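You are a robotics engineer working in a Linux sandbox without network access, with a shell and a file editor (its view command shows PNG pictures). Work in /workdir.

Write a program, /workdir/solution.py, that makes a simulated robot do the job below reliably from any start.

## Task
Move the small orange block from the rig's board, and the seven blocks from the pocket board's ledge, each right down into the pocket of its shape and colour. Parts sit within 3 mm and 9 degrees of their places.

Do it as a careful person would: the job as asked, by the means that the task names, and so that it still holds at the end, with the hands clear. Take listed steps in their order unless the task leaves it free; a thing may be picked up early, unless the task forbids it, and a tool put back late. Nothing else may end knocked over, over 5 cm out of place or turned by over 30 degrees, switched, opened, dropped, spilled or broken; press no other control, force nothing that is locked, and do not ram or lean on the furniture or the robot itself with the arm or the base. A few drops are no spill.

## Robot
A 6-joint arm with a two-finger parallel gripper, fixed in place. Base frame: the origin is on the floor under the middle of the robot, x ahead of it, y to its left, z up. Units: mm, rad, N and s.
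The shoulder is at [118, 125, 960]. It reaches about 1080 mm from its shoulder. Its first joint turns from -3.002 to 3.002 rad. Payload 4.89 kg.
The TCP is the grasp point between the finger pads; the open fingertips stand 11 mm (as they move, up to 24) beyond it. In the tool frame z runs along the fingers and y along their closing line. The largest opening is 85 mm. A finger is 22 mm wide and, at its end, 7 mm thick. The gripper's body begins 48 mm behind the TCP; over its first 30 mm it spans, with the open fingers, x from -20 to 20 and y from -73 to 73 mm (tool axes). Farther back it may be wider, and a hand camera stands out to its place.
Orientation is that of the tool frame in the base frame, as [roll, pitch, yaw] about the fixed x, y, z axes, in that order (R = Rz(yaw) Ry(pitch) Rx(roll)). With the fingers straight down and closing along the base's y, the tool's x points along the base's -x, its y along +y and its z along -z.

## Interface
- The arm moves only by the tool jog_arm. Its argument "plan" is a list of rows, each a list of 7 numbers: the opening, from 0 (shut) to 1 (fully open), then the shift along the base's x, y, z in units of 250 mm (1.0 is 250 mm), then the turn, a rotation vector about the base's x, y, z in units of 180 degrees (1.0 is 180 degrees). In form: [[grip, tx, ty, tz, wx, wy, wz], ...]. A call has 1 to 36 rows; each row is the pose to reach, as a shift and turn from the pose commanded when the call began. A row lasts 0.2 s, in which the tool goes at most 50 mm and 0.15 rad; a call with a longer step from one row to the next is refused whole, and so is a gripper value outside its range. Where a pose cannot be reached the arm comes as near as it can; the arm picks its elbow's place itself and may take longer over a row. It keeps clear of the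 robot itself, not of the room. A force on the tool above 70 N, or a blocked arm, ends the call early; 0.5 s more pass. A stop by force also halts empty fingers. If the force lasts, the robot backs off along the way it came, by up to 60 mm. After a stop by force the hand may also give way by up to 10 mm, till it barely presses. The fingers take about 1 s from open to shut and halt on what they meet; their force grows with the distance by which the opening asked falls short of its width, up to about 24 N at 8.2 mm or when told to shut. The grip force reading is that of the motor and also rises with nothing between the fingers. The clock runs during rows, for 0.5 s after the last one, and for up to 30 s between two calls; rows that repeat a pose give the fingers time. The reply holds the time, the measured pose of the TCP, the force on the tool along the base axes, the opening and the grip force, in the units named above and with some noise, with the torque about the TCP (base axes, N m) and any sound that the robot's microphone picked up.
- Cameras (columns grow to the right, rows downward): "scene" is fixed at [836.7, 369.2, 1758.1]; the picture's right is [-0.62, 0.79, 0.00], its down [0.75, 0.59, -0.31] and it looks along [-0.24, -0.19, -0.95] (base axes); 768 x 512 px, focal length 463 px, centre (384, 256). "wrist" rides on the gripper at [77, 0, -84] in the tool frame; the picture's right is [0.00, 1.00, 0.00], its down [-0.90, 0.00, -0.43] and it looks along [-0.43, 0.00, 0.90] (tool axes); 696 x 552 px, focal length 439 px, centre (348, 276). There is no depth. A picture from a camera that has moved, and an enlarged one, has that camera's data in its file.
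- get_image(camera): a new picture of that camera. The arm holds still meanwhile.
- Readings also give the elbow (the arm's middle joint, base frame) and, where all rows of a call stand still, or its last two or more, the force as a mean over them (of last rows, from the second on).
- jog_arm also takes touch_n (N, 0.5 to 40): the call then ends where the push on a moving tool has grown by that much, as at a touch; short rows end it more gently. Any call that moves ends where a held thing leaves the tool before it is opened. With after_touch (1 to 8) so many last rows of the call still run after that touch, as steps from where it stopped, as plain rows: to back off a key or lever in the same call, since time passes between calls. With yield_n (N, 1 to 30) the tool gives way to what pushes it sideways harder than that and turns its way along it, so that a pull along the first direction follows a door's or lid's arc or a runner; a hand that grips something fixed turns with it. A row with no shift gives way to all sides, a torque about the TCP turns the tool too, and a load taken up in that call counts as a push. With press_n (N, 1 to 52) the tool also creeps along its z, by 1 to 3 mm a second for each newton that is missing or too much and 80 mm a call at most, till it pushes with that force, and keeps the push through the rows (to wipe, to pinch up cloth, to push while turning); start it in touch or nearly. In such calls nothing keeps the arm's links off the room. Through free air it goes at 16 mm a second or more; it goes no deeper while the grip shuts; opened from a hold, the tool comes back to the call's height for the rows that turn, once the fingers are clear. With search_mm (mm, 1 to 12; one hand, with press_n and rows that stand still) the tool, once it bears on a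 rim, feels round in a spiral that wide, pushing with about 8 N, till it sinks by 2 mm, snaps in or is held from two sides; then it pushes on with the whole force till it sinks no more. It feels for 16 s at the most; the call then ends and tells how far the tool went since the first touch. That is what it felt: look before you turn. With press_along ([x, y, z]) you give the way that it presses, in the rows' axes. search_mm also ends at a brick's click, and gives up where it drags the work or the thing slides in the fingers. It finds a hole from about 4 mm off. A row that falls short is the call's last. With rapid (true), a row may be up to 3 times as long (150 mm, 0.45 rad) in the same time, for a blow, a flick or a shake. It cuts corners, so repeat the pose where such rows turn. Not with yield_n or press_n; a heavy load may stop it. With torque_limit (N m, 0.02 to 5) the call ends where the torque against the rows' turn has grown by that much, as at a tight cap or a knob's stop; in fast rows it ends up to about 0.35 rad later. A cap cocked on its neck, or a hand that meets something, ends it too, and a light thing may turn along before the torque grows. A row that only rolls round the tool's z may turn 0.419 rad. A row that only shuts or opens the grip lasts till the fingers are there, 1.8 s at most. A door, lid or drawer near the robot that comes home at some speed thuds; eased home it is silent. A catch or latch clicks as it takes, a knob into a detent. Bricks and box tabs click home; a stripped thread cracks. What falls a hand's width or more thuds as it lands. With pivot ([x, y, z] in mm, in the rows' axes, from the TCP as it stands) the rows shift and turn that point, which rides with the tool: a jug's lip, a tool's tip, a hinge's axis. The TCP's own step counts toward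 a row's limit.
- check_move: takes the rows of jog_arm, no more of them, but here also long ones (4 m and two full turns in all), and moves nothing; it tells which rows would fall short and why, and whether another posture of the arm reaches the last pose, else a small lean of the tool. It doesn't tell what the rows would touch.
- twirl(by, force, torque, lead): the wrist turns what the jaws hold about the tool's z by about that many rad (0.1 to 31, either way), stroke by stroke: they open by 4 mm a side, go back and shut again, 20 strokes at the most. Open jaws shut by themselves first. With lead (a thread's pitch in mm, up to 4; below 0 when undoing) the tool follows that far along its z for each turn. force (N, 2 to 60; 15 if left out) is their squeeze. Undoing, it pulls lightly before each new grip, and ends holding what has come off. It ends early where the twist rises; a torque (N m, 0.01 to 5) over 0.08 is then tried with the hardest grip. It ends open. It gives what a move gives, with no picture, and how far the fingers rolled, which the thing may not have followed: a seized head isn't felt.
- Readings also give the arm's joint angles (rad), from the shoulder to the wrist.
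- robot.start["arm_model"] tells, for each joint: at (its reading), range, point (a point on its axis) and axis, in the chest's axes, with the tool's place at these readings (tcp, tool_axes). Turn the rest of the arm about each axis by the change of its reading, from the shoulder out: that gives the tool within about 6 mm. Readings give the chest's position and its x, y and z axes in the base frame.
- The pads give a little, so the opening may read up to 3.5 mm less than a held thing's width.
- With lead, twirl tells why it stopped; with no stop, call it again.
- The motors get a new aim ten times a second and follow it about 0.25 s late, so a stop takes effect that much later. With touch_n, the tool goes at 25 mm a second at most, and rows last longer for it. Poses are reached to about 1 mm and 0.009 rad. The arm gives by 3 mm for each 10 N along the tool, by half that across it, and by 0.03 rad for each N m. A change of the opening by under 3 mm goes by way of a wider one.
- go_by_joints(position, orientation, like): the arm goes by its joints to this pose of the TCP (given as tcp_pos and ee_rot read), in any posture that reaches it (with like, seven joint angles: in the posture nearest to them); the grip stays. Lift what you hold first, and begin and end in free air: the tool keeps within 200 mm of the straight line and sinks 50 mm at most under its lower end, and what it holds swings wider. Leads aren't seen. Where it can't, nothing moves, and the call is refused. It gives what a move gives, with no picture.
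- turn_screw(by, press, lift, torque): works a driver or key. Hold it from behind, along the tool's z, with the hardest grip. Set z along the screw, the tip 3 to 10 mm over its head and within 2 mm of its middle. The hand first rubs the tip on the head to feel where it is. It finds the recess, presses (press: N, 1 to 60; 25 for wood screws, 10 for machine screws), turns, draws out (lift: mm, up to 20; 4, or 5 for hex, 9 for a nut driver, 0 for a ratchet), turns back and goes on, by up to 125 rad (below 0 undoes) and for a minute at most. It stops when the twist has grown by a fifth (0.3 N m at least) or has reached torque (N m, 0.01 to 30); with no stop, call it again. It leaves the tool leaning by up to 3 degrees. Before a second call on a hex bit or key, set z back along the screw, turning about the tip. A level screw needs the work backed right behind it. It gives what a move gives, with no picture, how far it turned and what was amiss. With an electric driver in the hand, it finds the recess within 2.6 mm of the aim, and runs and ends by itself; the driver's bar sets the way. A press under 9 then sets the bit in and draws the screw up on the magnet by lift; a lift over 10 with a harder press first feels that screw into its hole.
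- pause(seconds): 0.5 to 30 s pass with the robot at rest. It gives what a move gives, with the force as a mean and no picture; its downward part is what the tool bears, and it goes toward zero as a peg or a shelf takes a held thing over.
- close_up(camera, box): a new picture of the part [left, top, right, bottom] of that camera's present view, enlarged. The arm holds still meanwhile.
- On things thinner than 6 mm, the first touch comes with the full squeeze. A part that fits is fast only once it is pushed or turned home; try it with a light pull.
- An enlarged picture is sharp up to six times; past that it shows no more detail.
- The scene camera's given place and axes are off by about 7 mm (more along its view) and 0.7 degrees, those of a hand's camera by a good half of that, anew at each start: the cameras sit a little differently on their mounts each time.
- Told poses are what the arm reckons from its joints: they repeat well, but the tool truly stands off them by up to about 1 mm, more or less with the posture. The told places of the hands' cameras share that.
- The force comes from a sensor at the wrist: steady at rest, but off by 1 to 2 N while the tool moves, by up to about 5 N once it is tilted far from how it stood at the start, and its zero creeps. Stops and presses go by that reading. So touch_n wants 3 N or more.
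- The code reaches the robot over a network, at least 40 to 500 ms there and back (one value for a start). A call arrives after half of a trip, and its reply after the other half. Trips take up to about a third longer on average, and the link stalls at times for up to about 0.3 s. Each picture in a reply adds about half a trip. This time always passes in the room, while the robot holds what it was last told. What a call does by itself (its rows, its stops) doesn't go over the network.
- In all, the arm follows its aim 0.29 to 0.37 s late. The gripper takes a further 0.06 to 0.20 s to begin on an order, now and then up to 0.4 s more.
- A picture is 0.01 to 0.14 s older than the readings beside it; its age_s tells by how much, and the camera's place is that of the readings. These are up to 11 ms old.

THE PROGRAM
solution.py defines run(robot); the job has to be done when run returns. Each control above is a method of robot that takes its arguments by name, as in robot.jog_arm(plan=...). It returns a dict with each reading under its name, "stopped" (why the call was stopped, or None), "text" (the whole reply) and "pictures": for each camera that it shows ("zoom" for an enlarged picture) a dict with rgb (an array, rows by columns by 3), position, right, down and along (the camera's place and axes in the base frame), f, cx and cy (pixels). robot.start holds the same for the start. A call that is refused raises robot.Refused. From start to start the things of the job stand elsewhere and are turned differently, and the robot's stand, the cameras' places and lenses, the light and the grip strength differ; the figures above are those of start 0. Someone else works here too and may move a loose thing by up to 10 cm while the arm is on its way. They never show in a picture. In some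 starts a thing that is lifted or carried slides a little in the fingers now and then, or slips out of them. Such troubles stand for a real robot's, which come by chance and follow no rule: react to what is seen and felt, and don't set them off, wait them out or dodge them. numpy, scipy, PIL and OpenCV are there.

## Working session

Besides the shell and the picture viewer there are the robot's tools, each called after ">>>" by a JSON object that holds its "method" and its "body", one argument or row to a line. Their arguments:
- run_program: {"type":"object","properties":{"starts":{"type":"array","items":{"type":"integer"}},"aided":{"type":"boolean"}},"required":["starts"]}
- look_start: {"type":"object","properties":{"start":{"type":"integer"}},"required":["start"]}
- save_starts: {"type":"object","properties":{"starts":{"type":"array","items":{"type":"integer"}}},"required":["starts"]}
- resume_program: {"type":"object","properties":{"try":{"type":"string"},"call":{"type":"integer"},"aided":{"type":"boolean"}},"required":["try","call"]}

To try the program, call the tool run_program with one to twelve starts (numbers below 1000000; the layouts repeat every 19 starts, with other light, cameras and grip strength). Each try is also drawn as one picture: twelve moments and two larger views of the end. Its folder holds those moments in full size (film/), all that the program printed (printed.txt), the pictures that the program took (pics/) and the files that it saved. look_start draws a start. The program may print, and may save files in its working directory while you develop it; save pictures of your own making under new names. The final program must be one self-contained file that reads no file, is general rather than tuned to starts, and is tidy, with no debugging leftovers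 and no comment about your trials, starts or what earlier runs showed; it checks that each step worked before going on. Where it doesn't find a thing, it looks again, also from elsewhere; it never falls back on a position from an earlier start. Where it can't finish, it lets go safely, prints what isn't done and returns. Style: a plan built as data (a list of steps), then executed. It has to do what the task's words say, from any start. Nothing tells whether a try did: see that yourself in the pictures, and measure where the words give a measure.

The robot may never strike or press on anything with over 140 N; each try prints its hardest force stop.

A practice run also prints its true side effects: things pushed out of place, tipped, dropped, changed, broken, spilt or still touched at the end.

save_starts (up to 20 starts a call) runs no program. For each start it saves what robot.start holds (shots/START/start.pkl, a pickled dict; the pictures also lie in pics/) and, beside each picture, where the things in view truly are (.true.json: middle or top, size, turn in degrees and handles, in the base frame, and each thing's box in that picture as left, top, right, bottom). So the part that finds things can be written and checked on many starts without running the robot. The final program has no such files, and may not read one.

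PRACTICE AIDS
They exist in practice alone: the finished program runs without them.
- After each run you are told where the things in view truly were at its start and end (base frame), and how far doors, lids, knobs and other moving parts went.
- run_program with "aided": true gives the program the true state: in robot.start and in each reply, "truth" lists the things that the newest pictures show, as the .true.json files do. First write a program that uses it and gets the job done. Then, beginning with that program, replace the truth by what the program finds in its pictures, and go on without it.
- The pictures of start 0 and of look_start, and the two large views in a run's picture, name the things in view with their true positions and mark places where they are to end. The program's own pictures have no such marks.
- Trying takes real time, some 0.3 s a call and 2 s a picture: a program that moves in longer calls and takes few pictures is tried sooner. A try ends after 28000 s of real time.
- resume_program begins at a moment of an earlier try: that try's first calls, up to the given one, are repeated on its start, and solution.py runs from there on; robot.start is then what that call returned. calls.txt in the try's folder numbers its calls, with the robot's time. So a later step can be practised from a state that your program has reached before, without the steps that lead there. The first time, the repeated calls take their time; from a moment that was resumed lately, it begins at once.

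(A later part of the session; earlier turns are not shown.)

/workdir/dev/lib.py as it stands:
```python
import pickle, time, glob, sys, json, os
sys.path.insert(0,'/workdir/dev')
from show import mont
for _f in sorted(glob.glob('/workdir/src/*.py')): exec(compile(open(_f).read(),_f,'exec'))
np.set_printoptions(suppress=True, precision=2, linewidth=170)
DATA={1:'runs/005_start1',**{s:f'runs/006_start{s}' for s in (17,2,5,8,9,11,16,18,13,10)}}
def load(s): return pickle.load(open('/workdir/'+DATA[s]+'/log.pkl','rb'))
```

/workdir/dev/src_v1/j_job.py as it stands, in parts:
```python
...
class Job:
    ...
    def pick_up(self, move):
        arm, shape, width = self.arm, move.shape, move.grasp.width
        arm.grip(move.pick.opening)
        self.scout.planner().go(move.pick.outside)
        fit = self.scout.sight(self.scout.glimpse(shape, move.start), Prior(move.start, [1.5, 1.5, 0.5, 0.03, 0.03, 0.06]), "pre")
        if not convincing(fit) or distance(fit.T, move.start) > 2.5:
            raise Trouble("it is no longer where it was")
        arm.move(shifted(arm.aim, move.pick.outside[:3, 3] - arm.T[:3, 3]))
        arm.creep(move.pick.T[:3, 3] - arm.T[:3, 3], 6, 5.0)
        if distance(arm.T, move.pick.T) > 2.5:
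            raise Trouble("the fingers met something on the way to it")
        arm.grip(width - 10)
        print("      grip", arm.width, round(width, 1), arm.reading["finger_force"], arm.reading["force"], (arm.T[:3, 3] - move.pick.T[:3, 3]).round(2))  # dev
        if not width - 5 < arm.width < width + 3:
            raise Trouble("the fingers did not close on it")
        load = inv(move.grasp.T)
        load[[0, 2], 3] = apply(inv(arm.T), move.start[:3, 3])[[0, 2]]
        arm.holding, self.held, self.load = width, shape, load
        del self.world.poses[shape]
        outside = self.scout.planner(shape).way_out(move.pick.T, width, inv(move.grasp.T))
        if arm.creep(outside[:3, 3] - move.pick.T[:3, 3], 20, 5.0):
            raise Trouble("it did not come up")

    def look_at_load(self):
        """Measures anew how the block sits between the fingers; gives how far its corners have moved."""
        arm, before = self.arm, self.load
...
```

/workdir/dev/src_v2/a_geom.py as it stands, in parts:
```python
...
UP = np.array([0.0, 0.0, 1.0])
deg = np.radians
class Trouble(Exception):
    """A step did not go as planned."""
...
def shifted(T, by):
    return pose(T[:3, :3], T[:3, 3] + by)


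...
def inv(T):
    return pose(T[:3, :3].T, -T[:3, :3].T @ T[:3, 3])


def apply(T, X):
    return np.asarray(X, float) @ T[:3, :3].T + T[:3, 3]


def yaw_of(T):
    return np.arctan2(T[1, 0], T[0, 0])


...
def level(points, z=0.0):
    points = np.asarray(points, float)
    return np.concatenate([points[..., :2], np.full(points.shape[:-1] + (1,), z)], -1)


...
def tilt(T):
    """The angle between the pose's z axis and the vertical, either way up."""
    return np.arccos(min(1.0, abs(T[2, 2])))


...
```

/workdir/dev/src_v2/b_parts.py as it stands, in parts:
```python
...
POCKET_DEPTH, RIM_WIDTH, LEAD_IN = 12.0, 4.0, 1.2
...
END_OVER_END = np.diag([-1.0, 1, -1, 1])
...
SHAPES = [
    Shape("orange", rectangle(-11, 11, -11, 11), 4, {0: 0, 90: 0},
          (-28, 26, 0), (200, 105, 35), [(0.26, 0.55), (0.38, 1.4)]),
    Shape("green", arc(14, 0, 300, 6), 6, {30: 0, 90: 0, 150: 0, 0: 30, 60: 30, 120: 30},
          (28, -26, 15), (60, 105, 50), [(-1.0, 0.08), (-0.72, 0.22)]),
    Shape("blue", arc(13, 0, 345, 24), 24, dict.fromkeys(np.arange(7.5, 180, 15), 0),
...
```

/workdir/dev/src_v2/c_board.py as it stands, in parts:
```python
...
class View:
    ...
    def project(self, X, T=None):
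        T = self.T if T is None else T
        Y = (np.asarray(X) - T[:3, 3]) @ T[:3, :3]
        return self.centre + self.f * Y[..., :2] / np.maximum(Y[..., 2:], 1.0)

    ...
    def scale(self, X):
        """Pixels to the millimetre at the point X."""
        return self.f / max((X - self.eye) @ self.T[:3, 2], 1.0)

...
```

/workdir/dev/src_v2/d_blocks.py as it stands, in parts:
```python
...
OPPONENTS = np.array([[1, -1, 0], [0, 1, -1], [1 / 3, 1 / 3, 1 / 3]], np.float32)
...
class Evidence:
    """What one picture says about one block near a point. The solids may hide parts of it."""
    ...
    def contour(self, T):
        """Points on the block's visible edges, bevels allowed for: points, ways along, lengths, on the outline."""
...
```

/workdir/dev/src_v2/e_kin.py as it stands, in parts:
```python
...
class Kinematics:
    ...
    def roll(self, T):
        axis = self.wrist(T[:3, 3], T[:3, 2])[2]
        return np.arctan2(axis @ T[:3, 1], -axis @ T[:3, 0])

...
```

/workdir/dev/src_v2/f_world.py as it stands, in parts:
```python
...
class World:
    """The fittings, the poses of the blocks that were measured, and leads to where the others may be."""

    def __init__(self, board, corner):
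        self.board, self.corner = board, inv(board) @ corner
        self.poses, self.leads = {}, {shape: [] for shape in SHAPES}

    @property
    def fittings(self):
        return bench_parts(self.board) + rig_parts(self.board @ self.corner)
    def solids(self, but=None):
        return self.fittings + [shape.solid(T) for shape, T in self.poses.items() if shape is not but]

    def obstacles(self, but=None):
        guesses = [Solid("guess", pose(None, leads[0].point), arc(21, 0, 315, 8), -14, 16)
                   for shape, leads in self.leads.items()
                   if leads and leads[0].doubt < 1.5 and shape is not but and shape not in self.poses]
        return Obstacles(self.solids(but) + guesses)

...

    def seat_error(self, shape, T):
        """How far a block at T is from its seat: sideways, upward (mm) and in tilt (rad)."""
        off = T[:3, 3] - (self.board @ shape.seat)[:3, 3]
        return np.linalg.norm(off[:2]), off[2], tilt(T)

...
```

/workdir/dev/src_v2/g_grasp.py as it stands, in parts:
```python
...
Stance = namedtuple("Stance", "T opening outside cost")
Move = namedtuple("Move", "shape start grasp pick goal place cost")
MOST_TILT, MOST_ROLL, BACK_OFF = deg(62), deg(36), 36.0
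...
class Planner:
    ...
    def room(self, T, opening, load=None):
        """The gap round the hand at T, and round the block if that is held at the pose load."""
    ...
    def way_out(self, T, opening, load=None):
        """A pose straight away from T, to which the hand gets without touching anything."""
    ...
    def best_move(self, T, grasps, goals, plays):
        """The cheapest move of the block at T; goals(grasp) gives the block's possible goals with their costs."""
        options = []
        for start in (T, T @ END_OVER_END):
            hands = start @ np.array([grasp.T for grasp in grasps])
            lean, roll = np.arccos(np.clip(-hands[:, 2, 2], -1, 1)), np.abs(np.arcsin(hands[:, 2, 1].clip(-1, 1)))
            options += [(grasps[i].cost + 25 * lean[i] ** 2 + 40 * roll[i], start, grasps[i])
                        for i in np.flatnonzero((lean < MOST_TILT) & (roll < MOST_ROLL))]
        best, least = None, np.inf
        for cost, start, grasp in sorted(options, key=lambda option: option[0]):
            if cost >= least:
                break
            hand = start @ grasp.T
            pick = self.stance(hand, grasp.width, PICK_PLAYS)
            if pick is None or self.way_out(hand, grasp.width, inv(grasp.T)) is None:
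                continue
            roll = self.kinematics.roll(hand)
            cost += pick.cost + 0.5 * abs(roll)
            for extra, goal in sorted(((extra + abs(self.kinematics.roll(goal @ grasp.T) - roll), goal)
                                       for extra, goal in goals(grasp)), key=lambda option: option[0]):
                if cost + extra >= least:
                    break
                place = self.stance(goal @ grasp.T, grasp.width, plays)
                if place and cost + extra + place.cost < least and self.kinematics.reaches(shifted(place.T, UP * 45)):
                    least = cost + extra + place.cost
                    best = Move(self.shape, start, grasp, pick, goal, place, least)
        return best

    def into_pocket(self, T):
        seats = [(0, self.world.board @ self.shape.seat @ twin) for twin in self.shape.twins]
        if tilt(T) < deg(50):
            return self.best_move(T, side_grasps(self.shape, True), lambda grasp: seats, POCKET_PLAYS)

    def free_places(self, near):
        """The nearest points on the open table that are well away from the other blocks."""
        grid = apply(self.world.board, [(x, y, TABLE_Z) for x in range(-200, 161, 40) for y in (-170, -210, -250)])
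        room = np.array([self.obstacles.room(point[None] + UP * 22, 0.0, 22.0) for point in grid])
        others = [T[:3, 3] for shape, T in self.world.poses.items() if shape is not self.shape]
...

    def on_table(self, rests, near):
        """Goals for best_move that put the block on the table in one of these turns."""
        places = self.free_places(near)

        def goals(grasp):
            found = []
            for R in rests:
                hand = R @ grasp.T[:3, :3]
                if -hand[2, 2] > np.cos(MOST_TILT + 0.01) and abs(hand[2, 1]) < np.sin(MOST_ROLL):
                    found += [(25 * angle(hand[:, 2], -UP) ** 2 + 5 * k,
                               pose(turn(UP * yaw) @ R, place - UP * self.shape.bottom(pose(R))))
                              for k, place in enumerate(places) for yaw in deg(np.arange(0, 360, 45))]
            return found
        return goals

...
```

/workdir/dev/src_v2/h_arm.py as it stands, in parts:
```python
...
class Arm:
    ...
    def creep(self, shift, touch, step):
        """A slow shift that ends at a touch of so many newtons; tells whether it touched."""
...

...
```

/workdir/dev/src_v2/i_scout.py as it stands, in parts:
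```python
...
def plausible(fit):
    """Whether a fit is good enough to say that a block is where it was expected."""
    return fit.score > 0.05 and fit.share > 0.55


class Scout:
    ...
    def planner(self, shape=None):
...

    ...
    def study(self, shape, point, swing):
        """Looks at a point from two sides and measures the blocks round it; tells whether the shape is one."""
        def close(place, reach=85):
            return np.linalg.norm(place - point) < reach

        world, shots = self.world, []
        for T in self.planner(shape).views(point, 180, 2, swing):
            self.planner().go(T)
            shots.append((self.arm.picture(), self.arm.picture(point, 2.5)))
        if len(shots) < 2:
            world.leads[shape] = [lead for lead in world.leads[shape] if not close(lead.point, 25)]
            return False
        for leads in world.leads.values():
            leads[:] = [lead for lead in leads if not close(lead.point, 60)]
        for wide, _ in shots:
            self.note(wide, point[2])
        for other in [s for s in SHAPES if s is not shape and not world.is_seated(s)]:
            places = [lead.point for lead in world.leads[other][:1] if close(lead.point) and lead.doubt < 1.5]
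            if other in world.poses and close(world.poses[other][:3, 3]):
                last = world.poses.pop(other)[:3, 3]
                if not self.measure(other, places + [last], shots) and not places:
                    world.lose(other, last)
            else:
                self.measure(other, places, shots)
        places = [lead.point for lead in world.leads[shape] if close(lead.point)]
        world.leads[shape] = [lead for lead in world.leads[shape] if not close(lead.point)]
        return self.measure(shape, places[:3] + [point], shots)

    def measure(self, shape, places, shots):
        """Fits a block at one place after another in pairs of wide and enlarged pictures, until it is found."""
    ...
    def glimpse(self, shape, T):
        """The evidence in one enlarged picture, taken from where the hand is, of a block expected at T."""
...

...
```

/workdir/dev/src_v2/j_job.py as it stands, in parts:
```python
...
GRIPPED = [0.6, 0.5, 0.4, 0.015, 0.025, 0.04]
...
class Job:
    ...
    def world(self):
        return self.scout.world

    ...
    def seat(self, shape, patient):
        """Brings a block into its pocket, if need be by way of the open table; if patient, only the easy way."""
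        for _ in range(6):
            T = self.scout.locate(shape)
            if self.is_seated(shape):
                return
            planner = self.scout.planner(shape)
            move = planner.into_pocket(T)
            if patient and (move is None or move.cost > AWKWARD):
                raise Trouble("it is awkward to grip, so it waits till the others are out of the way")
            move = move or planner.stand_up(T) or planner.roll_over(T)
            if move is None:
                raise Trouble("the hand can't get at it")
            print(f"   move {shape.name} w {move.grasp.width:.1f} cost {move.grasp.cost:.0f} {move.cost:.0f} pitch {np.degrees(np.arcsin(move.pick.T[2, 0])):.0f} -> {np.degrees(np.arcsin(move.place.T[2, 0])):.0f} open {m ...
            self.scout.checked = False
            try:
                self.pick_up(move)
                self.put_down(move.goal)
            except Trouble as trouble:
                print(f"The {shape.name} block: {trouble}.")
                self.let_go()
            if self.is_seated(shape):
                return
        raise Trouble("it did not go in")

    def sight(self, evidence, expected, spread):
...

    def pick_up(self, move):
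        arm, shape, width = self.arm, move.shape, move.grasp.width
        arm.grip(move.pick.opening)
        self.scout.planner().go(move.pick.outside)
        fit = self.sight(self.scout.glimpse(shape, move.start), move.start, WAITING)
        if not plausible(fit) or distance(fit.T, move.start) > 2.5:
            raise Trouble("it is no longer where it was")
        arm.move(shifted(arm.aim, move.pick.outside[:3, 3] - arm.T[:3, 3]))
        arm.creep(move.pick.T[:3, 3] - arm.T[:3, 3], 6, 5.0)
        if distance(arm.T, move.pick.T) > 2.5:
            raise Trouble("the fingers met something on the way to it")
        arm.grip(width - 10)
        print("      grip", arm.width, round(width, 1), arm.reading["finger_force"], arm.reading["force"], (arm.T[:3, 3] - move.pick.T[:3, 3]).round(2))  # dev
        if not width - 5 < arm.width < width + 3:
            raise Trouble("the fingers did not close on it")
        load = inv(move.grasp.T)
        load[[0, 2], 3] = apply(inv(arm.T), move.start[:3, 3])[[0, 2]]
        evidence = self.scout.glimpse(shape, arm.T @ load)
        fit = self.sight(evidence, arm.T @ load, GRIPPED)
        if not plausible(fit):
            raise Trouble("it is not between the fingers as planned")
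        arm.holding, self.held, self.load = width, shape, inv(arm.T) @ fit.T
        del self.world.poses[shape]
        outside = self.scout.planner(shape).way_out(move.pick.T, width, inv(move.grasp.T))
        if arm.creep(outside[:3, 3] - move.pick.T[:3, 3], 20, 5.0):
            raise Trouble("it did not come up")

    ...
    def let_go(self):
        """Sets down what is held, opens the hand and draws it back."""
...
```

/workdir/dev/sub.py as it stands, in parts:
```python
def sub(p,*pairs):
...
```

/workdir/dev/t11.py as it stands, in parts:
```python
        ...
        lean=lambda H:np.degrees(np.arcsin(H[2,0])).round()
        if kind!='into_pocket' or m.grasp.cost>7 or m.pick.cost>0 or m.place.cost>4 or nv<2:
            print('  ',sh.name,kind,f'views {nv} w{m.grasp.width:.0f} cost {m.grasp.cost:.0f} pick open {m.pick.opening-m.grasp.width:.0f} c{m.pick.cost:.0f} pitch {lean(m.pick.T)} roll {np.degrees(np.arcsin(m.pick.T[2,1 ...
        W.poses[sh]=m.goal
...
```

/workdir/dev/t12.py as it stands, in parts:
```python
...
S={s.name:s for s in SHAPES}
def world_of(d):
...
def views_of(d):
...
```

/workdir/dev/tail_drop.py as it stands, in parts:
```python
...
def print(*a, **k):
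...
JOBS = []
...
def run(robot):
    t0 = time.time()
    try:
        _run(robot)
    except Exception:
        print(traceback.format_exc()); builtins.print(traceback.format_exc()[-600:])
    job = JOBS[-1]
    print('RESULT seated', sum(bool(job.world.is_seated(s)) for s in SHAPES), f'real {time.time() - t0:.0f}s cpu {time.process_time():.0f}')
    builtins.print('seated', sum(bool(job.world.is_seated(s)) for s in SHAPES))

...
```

```bash
cd /workdir/dev && cat > t17.py <<'EOF'
from t12 import *
for s in (5,8,16,11,18,2,9):
    C,P=pickle.load(open(f'/workdir/dev/p{s}.pkl','rb')); D=load(s); B=D['board']
    for sh in SHAPES:
        T=P[sh.name]
        if tilt(T)>.15:
            t=[t for t in D['truth'] if sh.name in t['name'] and 'block' in t['name']][0]
            print(s,sh.name,'at',apply(inv(B),T[:3,3]),'truth yaw',t.get('yaw'),t.get('tilt'))
            for U in (T,T@END_OVER_END): print('     yaw',np.degrees(yaw_of(U)).round(),'x_z',U[2,0].round(2),'z in board',(inv(B)@U)[:3,2])
EOF
python t17.py
```

```text
5 purple at [ -19.46 -120.9    -5.74] truth yaw 108.0 90
     yaw 107.0 x_z -0.7 z in board [-0.45 -0.89 -0.02]
     yaw -73.0 x_z 0.7 z in board [0.45 0.89 0.02]
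5 pink at [  78.01 -127.27   -5.71] truth yaw 136.0 90
     yaw 136.0 x_z 0.35 z in board [ 0.02 -1.   -0.03]
     yaw -44.0 x_z -0.35 z in board [-0.02  1.    0.03]
8 white at [  86.18 -122.34   -4.66] truth yaw 127.0 90
     yaw 127.0 x_z 0.91 z in board [-0.14 -0.99  0.  ]
     yaw -53.0 x_z -0.91 z in board [ 0.14  0.99 -0.  ]
16 white at [  29.2  -116.84   -7.36] truth yaw -153.0 90
     yaw 27.0 x_z -0.0 z in board [-0.95  0.31 -0.02]
     yaw -153.0 x_z 0.0 z in board [ 0.95 -0.31  0.02]
11 blue at [-226.61 -126.78   -3.84] truth yaw -45.0 90
     yaw 144.0 x_z -0.99 z in board [ 0.   -1.    0.02]
     yaw -36.0 x_z 0.99 z in board [-0.    1.   -0.02]
18 yellow at [   6.02 -123.47   -6.57] truth yaw -179.0 90
     yaw -179.0 x_z -0.55 z in board [-0.71  0.7  -0.01]
     yaw 1.0 x_z 0.55 z in board [ 0.71 -0.7   0.01]
2 red at [ -80.39 -112.37    0.71] truth yaw 5.0 16
     yaw 5.0 x_z 0.22 z in board [-0.01 -0.28  0.96]
     yaw -175.0 x_z -0.22 z in board [ 0.01  0.28 -0.96]
2 pink at [ 121.7  -107.02    0.06] truth yaw -112.0 28
     yaw -112.0 x_z -0.17 z in board [0.44 0.02 0.9 ]
     yaw 68.0 x_z 0.17 z in board [-0.44 -0.02 -0.9 ]
9 blue at [-185.47 -113.59    0.03] truth yaw 178.0 19
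     yaw -3.0 x_z 0.22 z in board [ 0.   -0.32  0.95]
     yaw 177.0 x_z -0.22 z in board [-0.    0.32 -0.95]
```

```bash
cd /workdir && grep -A22 "DROP orange" runs/012_start2/log.txt | cut -c1-150; echo ......;  grep -A60 "DROP orange" runs/012_start3/log.txt | grep -v sight | cut -c1-150 | head -30; echo; grep -B4 -A3 "no longer" runs/012_start3/log.txt | head -16 | cut -c1-150; ls runs/012_start2/*orange* runs/012_start3/*orange* | head -60 | xargs -n1 basename | tr '\n' ' '
```

```text
DROP orange [-29.  26.  52.]
The orange block: the block left the fingers.
   fit orange [-9.7 97.5 -6.1] tilt 90 score 1.43 share 0.80  
   move orange w 22.0 cost 9 44 pitch -35 -> 55 open 40 38 t=82
      sight pre orange [-0.7 -0.1 -0.3  0.2 -0.2  0.2] score 0.72 share 0.81
      grip 22.0 22.0 25.9 [-0.2, -0.1, 0.2] [ 0.54  0.18 -0.45]
      sight grip orange [-0.2 -0.  -0.3 -0.  -0.2 -0.1] score -0.19 share 0.53
The orange block: it is not between the fingers as planned.
   fit orange [-8.9 97.8 -4.9] tilt 88 score 1.43 share 0.84  
   move orange w 22.0 cost 9 45 pitch -37 -> 55 open 40 38 t=107
      sight pre orange [-0.1  0.   0.2 -0.   0.9  0. ] score 0.71 share 0.82
      grip 22.0 22.0 25.6 [-0.1, 0.1, 0.3] [-0.54 -0.68  0.41]
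      sight grip orange [-0.1 -0.   0.1 -0.3  1.1 -0.3] score -0.03 share 0.75
The orange block: it is not between the fingers as planned.
   fit orange [-9.4 97.5 -4.9] tilt 90 score 1.44 share 0.88  
   move orange w 22.0 cost 8 43 pitch -42 -> 48 open 40 38 t=132
      sight pre orange [ 0.4  0.1  0.2 -0.3  0.5  0.1] score 0.55 share 0.92
      grip 22.0 22.0 25.7 [-0.2, -0.1, 0.8] [-0.7  -0.4   0.49]
      sight grip orange [ 0.  -0.1  0.1 -0.3  0.4 -0. ] score -0.08 share 0.78
The orange block: it is not between the fingers as planned.
   fit orange [-9.7 97.4 -5.3] tilt 90 score 1.47 share 0.93  
   move orange w 22.0 cost 8 44 pitch -42 -> 48 open 40 38 t=157
      sight pre orange [ 0.1  0.1  0.1 -0.2  0.1  0.2] score 0.52 share 0.92
......
DROP orange [-28.  26.  62.]
The orange block: the block left the fingers.
   fit orange [14.   2.  10.9] tilt 90 score 1.41 share 0.82  
   move orange w 22.0 cost 8 41 pitch -42 -> 48 open 40 38 t=81
      grip 22.0 22.0 40.1 [-1.1, 0.7, 0.2] [-0.07 -0.69 -0.64]
The orange block: it is not between the fingers as planned.
   fit orange [13.5  1.6 10.8] tilt 90 score 1.41 share 0.85  
   move orange w 22.0 cost 8 41 pitch -42 -> 48 open 40 38 t=105
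      grip 22.0 22.0 40.8 [-1.3, 0.0, 0.3] [-0.57  0.48  0.71]
The orange block: it is not between the fingers as planned.
   fit orange [13.3  1.2 11. ] tilt 90 score 1.48 share 0.93  
   move orange w 22.0 cost 8 40 pitch -42 -> 48 open 40 38 t=131
      grip 22.0 22.0 39.8 [-1.1, 0.7, 0.1] [-0.02 -0.3  -0.12]
The orange block: it is not between the fingers as planned.
   fit orange [13.4  1.3 11. ] tilt 90 score 1.46 share 0.93  
   move orange w 22.0 cost 8 40 pitch -42 -> 48 open 40 38 t=157
      grip 22.0 22.0 39.6 [-1.2, 0.2, 0.4] [ 0.2  -0.12 -0.29]
The orange block: it is not between the fingers as planned.
   fit orange [13.5  1.6 11. ] tilt 90 score 1.46 share 0.93  
   move orange w 22.0 cost 8 40 pitch -42 -> 48 open 40 38 t=182
      grip 22.0 22.0 41.1 [-1.2, 1.0, -0.6] [ 0.64 -0.7  -0.31]
The orange block: it is not between the fingers as planned.
Could not seat the orange block: it did not go in.
   fit green [-288.5 -176.4   -2.7] tilt 1 score 1.33 share 0.93  
   move green w 24.2 cost 6 10 pitch -1 -> 0 open 42 34 t=209
      grip 24.5 24.2 38.1 [-0.8, 0.8, 0.9] [-0.03 -0.61 -0.42]
      down off [ 0.05 -0.4   0.  ] end [ 0.22  0.22 -0.15] [-0.5, -0.4, 6.5] 
      seat green [ 0.14 -0.87  0.02] score 1.18 share 0.95
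Done: seat the green block.
   fit blue [-195.9 -205.3   -3. ] tilt 1 score 1.39 share 0.92  

Done: seat the pink block.
   fit orange [13.2  1.8 11. ] tilt 90 score 1.22 share 0.90  
   move orange w 22.0 cost 6 44 pitch 50 -> -40 open 40 38 t=468
      sight pre orange [-0.4 -0.2 -0.1 -0.1 -0.3  0.1] score -0.18 share 0.98
The orange block: it is no longer where it was.
   fit orange [13.3  1.9 10.9] tilt 90 score 1.28 share 0.91  
   move orange w 22.0 cost 6 44 pitch 50 -> -40 open 40 38 t=487
      sight pre orange [-0.7 -0.1 -0.1 -0.1 -0.3  0.1] score -0.13 share 0.98
The orange block: it is no longer where it was.
   fit orange [13.3  2.  10.6] tilt 90 score 1.24 share 0.92  
   move orange w 22.0 cost 6 45 pitch 50 -> -40 open 40 38 t=506
      sight pre orange [-0.4 -0.  -0.2 -0.1 -0.4  0.1] score -0.20 share 0.97
The orange block: it is no longer where it was.
   fit orange [13.3  1.7 11. ] tilt 90 score 1.23 share 0.89  
   move orange w 22.0 cost 6 43 pitch 50 -> -40 open 40 38 t=526
      sight pre orange [-0.6 -0.2 -0.1 -0.1 -0.   0.2] score -0.07 share 0.98
d003_fit_orange.pkl d004_pre_orange.pkl d005_grip_orange.pkl d006_fit_orange.pkl d007_pre_orange.pkl d008_grip_orange.pkl d009_fit_orange.pkl d010_pre_orange.pkl d011_grip_orange.pkl d012_fit_orange.pkl d013_pre_orange.pkl d014_grip_orange.pkl d015_fit_orange.pkl d016_pre_orange.pkl d017_grip_orange.pkl d018_fit_orange.pkl d019_pre_orange.pkl d020_grip_orange.pkl d071_fit_orange.pkl d072_pre_orange.pkl d073_grip_orange.pkl d074_fit_orange.pkl d075_pre_orange.pkl d076_grip_orange.pkl d077_fit_orange.pkl d078_pre_orange.pkl d079_grip_orange.pkl d080_fit_orange.pkl d081_pre_orange.pkl d082_grip_orange.pkl d083_slid_orange.pkl d085_slid_orange.pkl d087_slid_orange.pkl d089_slid_orange.pkl d091_fit_orange.pkl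 d092_pre_orange.pkl d093_grip_orange.pkl d094_slid_orange.pkl d096_slid_orange.pkl d003_fit_orange.pkl d004_pre_orange.pkl d005_grip_orange.pkl d006_fit_orange.pkl d007_pre_orange.pkl d008_grip_orange.pkl d009_fit_orange.pkl d010_pre_orange.pkl d011_grip_orange.pkl d012_fit_orange.pkl d013_pre_orange.pkl d014_grip_orange.pkl d015_fit_orange.pkl d016_pre_orange.pkl d017_grip_orange.pkl d018_fit_orange.pkl d019_pre_orange.pkl d020_grip_orange.pkl d031_fit_orange.pkl d069_fit_orange.pkl d070_pre_orange.pkl 
```

```bash
cd /workdir/dev && cat > t18.py <<'EOF'
from t12 import *
ims=[]
for f in sys.argv[1:]:
    d=pickle.load(open(f,'rb')); T=d['fit'][0]; sh=S[d['shape']]; W=world_of(d)
    for v in views_of(d):
        c=v.project(T[:3,3]); r=40*v.scale(T[:3,3])
        M=np.array([[150/r,0,150-c[0]*150/r],[0,150/r,150-c[1]*150/r]])
        im=cv2.warpAffine(v.rgb,M,(300,300),flags=cv2.INTER_CUBIC)
        inner=im[135:165,135:165].reshape(-1,3); lg=np.log(np.median(inner,0)+10.)
        print(os.path.basename(f),np.median(inner,0),'tint',(lg-d['wood'])@OPPONENTS.T,'wood',np.exp(d['wood'])-10,d['fit'][1:])
        im=((im/255.)**.7*255).astype(np.uint8)
        e=Evidence(v,sh,T[:3,3],d['wood'],W.solids(sh))
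        for p in v.project(apply(T,e.contour(T)[0])): cv2.circle(im,tuple((M@[*p,1]).round().astype(int).tolist()),1,(0,255,0),-1)
        vote=cv2.resize(((e.vote[16:-16,16:-16]+1)*127).astype(np.uint8),(300,300))
        ims.append(np.vstack([im,np.dstack([vote]*3)]))
cv2.imwrite('/workdir/dev/v.png',np.hstack(ims)[...,::-1])
EOF
python t18.py ../runs/012_start2/d00{7_pre,8_grip}_orange.pkl ../runs/012_start3/d{005_grip,070_pre}_orange.pkl
```

```text
d007_pre_orange.pkl [37. 14.  1.] tint [ 0.37  0.3  -1.45] wood [131.98  95.02  55.18] (np.float32(0.7192325), np.float64(0.8058573101416324))
d008_grip_orange.pkl [19.  6.  1.] tint [ 0.29 -0.1  -1.75] wood [131.98  95.02  55.18] (np.float32(-0.19162484), np.float64(0.5322571289402732))
d005_grip_orange.pkl [144.  67.   1.] tint [ 0.41  1.46 -0.64] wood [126.82  93.4   53.81] (np.float32(1.1365308), np.float64(0.6863517153117724))
d070_pre_orange.pkl [74. 44. 25.] tint [ 0.16 -0.05 -0.58] wood [126.82  93.4   53.81] (np.float32(-0.1778251), np.float64(0.9808429439863138))
```

View /workdir/dev/v.png

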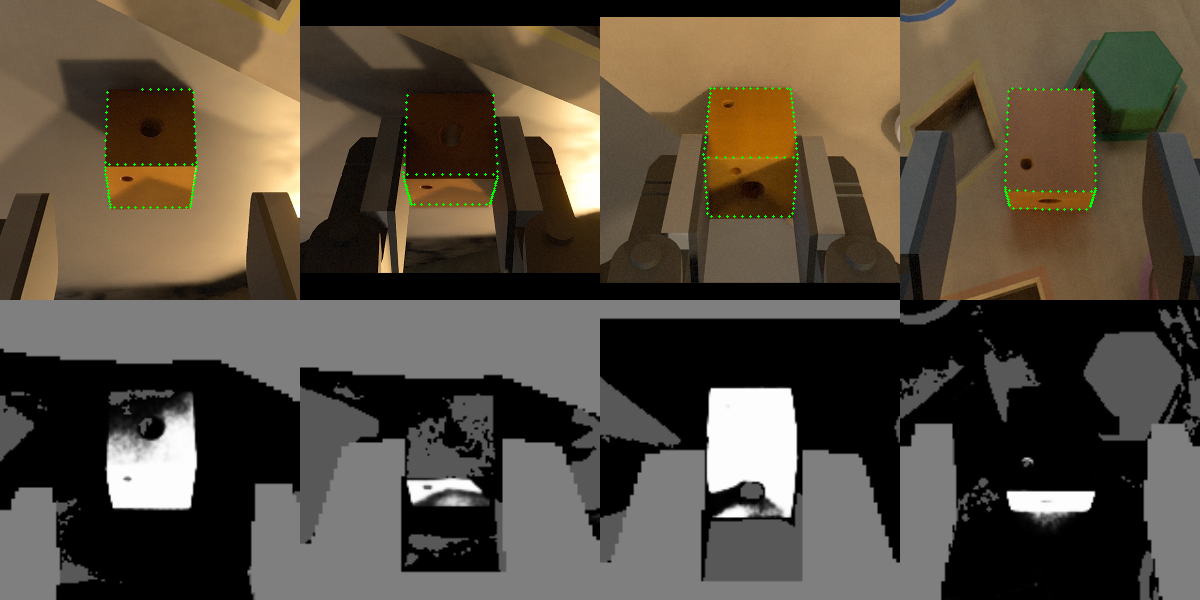

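```bash
cd /workdir && cat > /tmp/ed.py <<'EOF'
exec(open('dev/sub.py').read())
sub('src/i_scout.py',
 ("    return fit.score > 0.05 and fit.share > 0.55\n","    return fit.share + 0.2 * fit.score > 0.47\n"),
 ('''        return self.measure(shape, places[:3] + [point], shots)''',
  '''        return self.measure(shape, sorted(places[:3], key=lambda p: np.linalg.norm(p - point)) + [point], shots)'''))
sub('src/f_world.py',
 ("self.poses, self.leads = {}, {shape: [] for shape in SHAPES}","self.poses, self.leads, self.misses = {}, {shape: [] for shape in SHAPES}, []"),
 ('''"""The fittings, the poses of the blocks that were measured, and leads to where the others may be."""''',
  '''"""The fittings, the poses of the measured blocks, leads to the others, and the hand's poses in failed picks."""'''),
 ('''    def seat_error(''','''    def is_upside_down(self, T):
        """A block that lies is taken to have toppled off the ledge, its top pointing away from it."""
        return T[:3, 2] @ (2 * UP - self.board[:3, 1]) < 0

    def seat_error('''))
sub('src/g_grasp.py',
 ('"shape start grasp pick goal place cost"','"shape start grasp pick lifted goal cost"'),
 ('''            options += [(grasps[i].cost + 25 * lean[i] ** 2 + 40 * roll[i], start, grasps[i])
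''','''            missed = sum((np.linalg.norm(hands[:, :3, 3] - miss[:3, 3], axis=1) < 12)
                         & (np.sum(hands[:, :3, :3] * miss[:3, :3], (1, 2)) > 2.85) for miss in self.world.misses)
            costs = 25 * lean ** 2 + 40 * roll + 15 * missed + 60 * self.world.is_upside_down(start)
            options += [(grasps[i].cost + costs[i], start, grasps[i])
'''),
 ('''            if pick is None or self.way_out(hand, grasp.width, inv(grasp.T)) is None:
''','''            lifted = self.way_out(hand, grasp.width, inv(grasp.T)) if pick else None
            if lifted is None:
'''),
 ("Move(self.shape, start, grasp, pick, goal, place, least)","Move(self.shape, start, grasp, pick, lifted, goal, least)"),
 ('''        seats = [(0, self.world.board @ self.shape.seat @ twin) for twin in self.shape.twins]
        if tilt(T) < deg(50):
''','''        seat = self.world.board @ self.shape.seat
        seats, above = [(0, seat @ twin) for twin in self.shape.twins], shifted(seat, UP * (POCKET_DEPTH + 3))
        free = min(self.obstacles.room(apply(above, self.shape.wires), 2.0), self.obstacles.room(above[None, :3, 3], 14.0))
        if tilt(T) < deg(50) and free > 0:
'''),
 ('''    def on_table(''','''    def stands_free(self, T):
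        return tilt(T) < 0.1 and np.linalg.norm(level(self.free_places(T[:3, 3])[0] - T[:3, 3])) < 15

    def on_table('''),
 ('''            return found
''','''            return [(cost + 60 * self.world.is_upside_down(shifted(goal, 0)), goal) for cost, goal in found]
'''.replace("shifted(goal, 0)","goal")),
 ("for yaw in deg(np.arange(0, 360, 45))]","for yaw in deg(np.arange(0, 360, 45))]"))
sub('src/j_job.py',
 ("for _ in range(6):\n            T = self.scout","for attempt in range(6):\n            T = self.scout"),
 ("if patient and (move is None","if patient and attempt == 0 and (move is None"),
 ('''            move = move or planner.stand_up''','''            if move is None and planner.stands_free(T):
                raise Trouble("the way into its pocket is not free")
            move = move or planner.stand_up'''),
 (''' -> {np.degrees(np.arcsin(move.place.T[2, 0])):.0f} open {move.pick.opening:.0f} {move.place.opening:.0f}''',''' -> {np.degrees(np.arcsin((move.goal @ move.grasp.T)[2, 0])):.0f} open {move.pick.opening:.0f} flip {self.world.is_upside_down(move.start)}'''),
 ('''                print(f"The {shape.name} block: {trouble}.")
''','''                print(f"The {shape.name} block: {trouble}.")
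                self.world.misses.append(move.pick.T)
'''),
 ('''        evidence = self.scout.glimpse(shape, arm.T @ load)
        fit = self.sight(evidence, arm.T @ load, GRIPPED)
        if not plausible(fit):
            raise Trouble("it is not between the fingers as planned")
        arm.holding, self.held, self.load = width, shape, inv(arm.T) @ fit.T
        del self.world.poses[shape]
        outside = self.scout.planner(shape).way_out(move.pick.T, width, inv(move.grasp.T))
        if arm.creep(outside[:3, 3] - move.pick.T[:3, 3], 20, 5.0):
''','''        arm.holding, self.held, self.load = width, shape, load
        del self.world.poses[shape]
        fit = self.sight(self.scout.glimpse(shape, arm.T @ load), arm.T @ load, GRIPPED)
        if plausible(fit):
            self.load = inv(arm.T) @ fit.T
        if arm.creep(move.lifted[:3, 3] - move.pick.T[:3, 3], 20, 5.0):
            arm.holding = None
'''),
 ('''        except Trouble as trouble:
            print(f"Could not {step.name}: {trouble}.")
            if step.vital:
                break
''','''        except Exception as trouble:
            if not isinstance(trouble, Trouble): print(traceback.format_exc())  # dev
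            print(f"Could not {step.name}: {trouble}.")
            if step.vital:
                break
            if job.held:
                with suppress(Exception):
                    job.let_go()
'''))
for f in ('dev/tail.py','dev/tail_drop.py'):
    sub(f,("    job = JOBS[-1]\n","    job = JOBS[-1]\n    if 'truth' in robot.start: print('TRUTH', [(t['name'].split()[-3 + ('small' in t['name'])], t.get('tilt')) for t in robot.get_image(camera='scene')['truth'] if 'block' in t['name']])\n"))
sub('dev/sum.sh',("DROP)","DROP|TRUTH)"))
sub('dev/t11.py',("""place open {m.place.opening-m.grasp.width:.0f} c{m.place.cost:.0f} pitch {lean(m.place.T)}""","""total {m.cost:.0f} flip {W.is_upside_down(m.start)} pitch {lean(m.goal@m.grasp.T)}"""),("or m.place.cost>4 ","or m.cost>25 "))
EOF
python /tmp/ed.py && dev/build.sh dev/tail.py && cd dev && python t11.py 2>&1 | cut -c1-150; python -c "
import pickle;d=pickle.load(open('/workdir/runs/005_start1/log.pkl','rb'));print(type(d['truth']), d['truth'][0])"
```

```text
1626 solution.py
start 1 [-53.03  90.92]
start 17 [-32.01  90.63]
   orange into_pocket views 2 w22 cost 27 pick open 18 c0 pitch -35.0 roll -0 total 42 flip False pitch -35.0 t 0.03 0.08
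start 2 [-31.39  97.98]
   pink into_pocket views 2 w20 cost 6 pick open 18 c0 pitch -10.0 roll 24 total 33 flip False pitch 0.0 t 0.11 0.01
start 5 [-49.  85.]
   orange into_pocket views 2 w22 cost 14 pick open 18 c0 pitch -10.0 roll 0 total 15 flip False pitch -10.0 t 0.04 0.07
   red into_pocket views 2 w14 cost 6 pick open 18 c5 pitch 1.0 roll -0 total 16 flip False pitch 0.0 t 0.11 0.11
   purple stand_up views 2 w28 cost 30 pick open 18 c1 pitch -43.0 roll 0 total 65 flip False pitch 48.0 t 0.11 0.17
   pink stand_up views 2 w30 cost 30 pick open 18 c0 pitch -43.0 roll 8 total 71 flip False pitch 48.0 t 0.11 0.33
start 8 [-50.02  92.  ]
   orange into_pocket views 2 w22 cost 14 pick open 18 c0 pitch -9.0 roll -0 total 16 flip False pitch -10.0 t 0.05 0.15
   white stand_up views 2 w18 cost 18 pick open 18 c4 pitch -44.0 roll -24 total 74 flip False pitch 40.0 t 0.11 0.37
start 9 [-52.19  79.04]
   orange into_pocket views 2 w22 cost 14 pick open 18 c1 pitch 20.0 roll -0 total 24 flip False pitch 20.0 t 0.08 0.10
   white into_pocket views 2 w18 cost 15 pick open 18 c6 pitch -1.0 roll 1 total 22 flip False pitch 0.0 t 0.11 0.23
start 11 [-78.04  91.27]
   orange into_pocket views 2 w22 cost 14 pick open 18 c0 pitch -10.0 roll 0 total 16 flip False pitch -10.0 t 0.05 0.16
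   yellow into_pocket views 2 w19 cost 12 pick open 18 c0 pitch -1.0 roll 1 total 13 flip False pitch 0.0 t 0.11 0.13
   blue stand_up views 2 w26 cost 4 pick open 18 c0 pitch -49.0 roll -0 total 35 flip False pitch 40.0 t 0.11 0.31
start 16 [-50.89  86.97]
   white stand_up views 2 w32 cost 39 pick open 18 c0 pitch 49.0 roll -0 total 70 flip False pitch -40.0 t 0.11 0.21
start 18 [-36.94  88.45]
   orange into_pocket views 2 w22 cost 14 pick open 18 c0 pitch -10.0 roll -0 total 16 flip False pitch -10.0 t 0.04 0.16
   yellow stand_up views 2 w19 cost 29 pick open 12 c12 pitch 44.0 roll -24 total 93 flip False pitch -40.0 t 0.11 0.23
start 13 [-62.  93.]
   orange into_pocket views 2 w22 cost 14 pick open 18 c0 pitch 20.0 roll 1 total 23 flip False pitch 20.0 t 0.08 0.10
   pink into_pocket views 2 w20 cost 6 pick open 18 c3 pitch -1.0 roll 0 total 15 flip False pitch 0.0 t 0.11 0.02
start 10 [-55.92  80.95]
   orange into_pocket views 2 w22 cost 14 pick open 18 c2 pitch -10.0 roll 0 total 18 flip False pitch -10.0 t 0.11 0.07
<class 'list'> {'name': 'small orange block', 'centre': [674.0, 526.0, 833.0], 'size': [22.0, 22.0, 27.0], 'yaw': 15.0, 'tilt': 0, 'foot_top_z': [820.0, 847.0]}
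```

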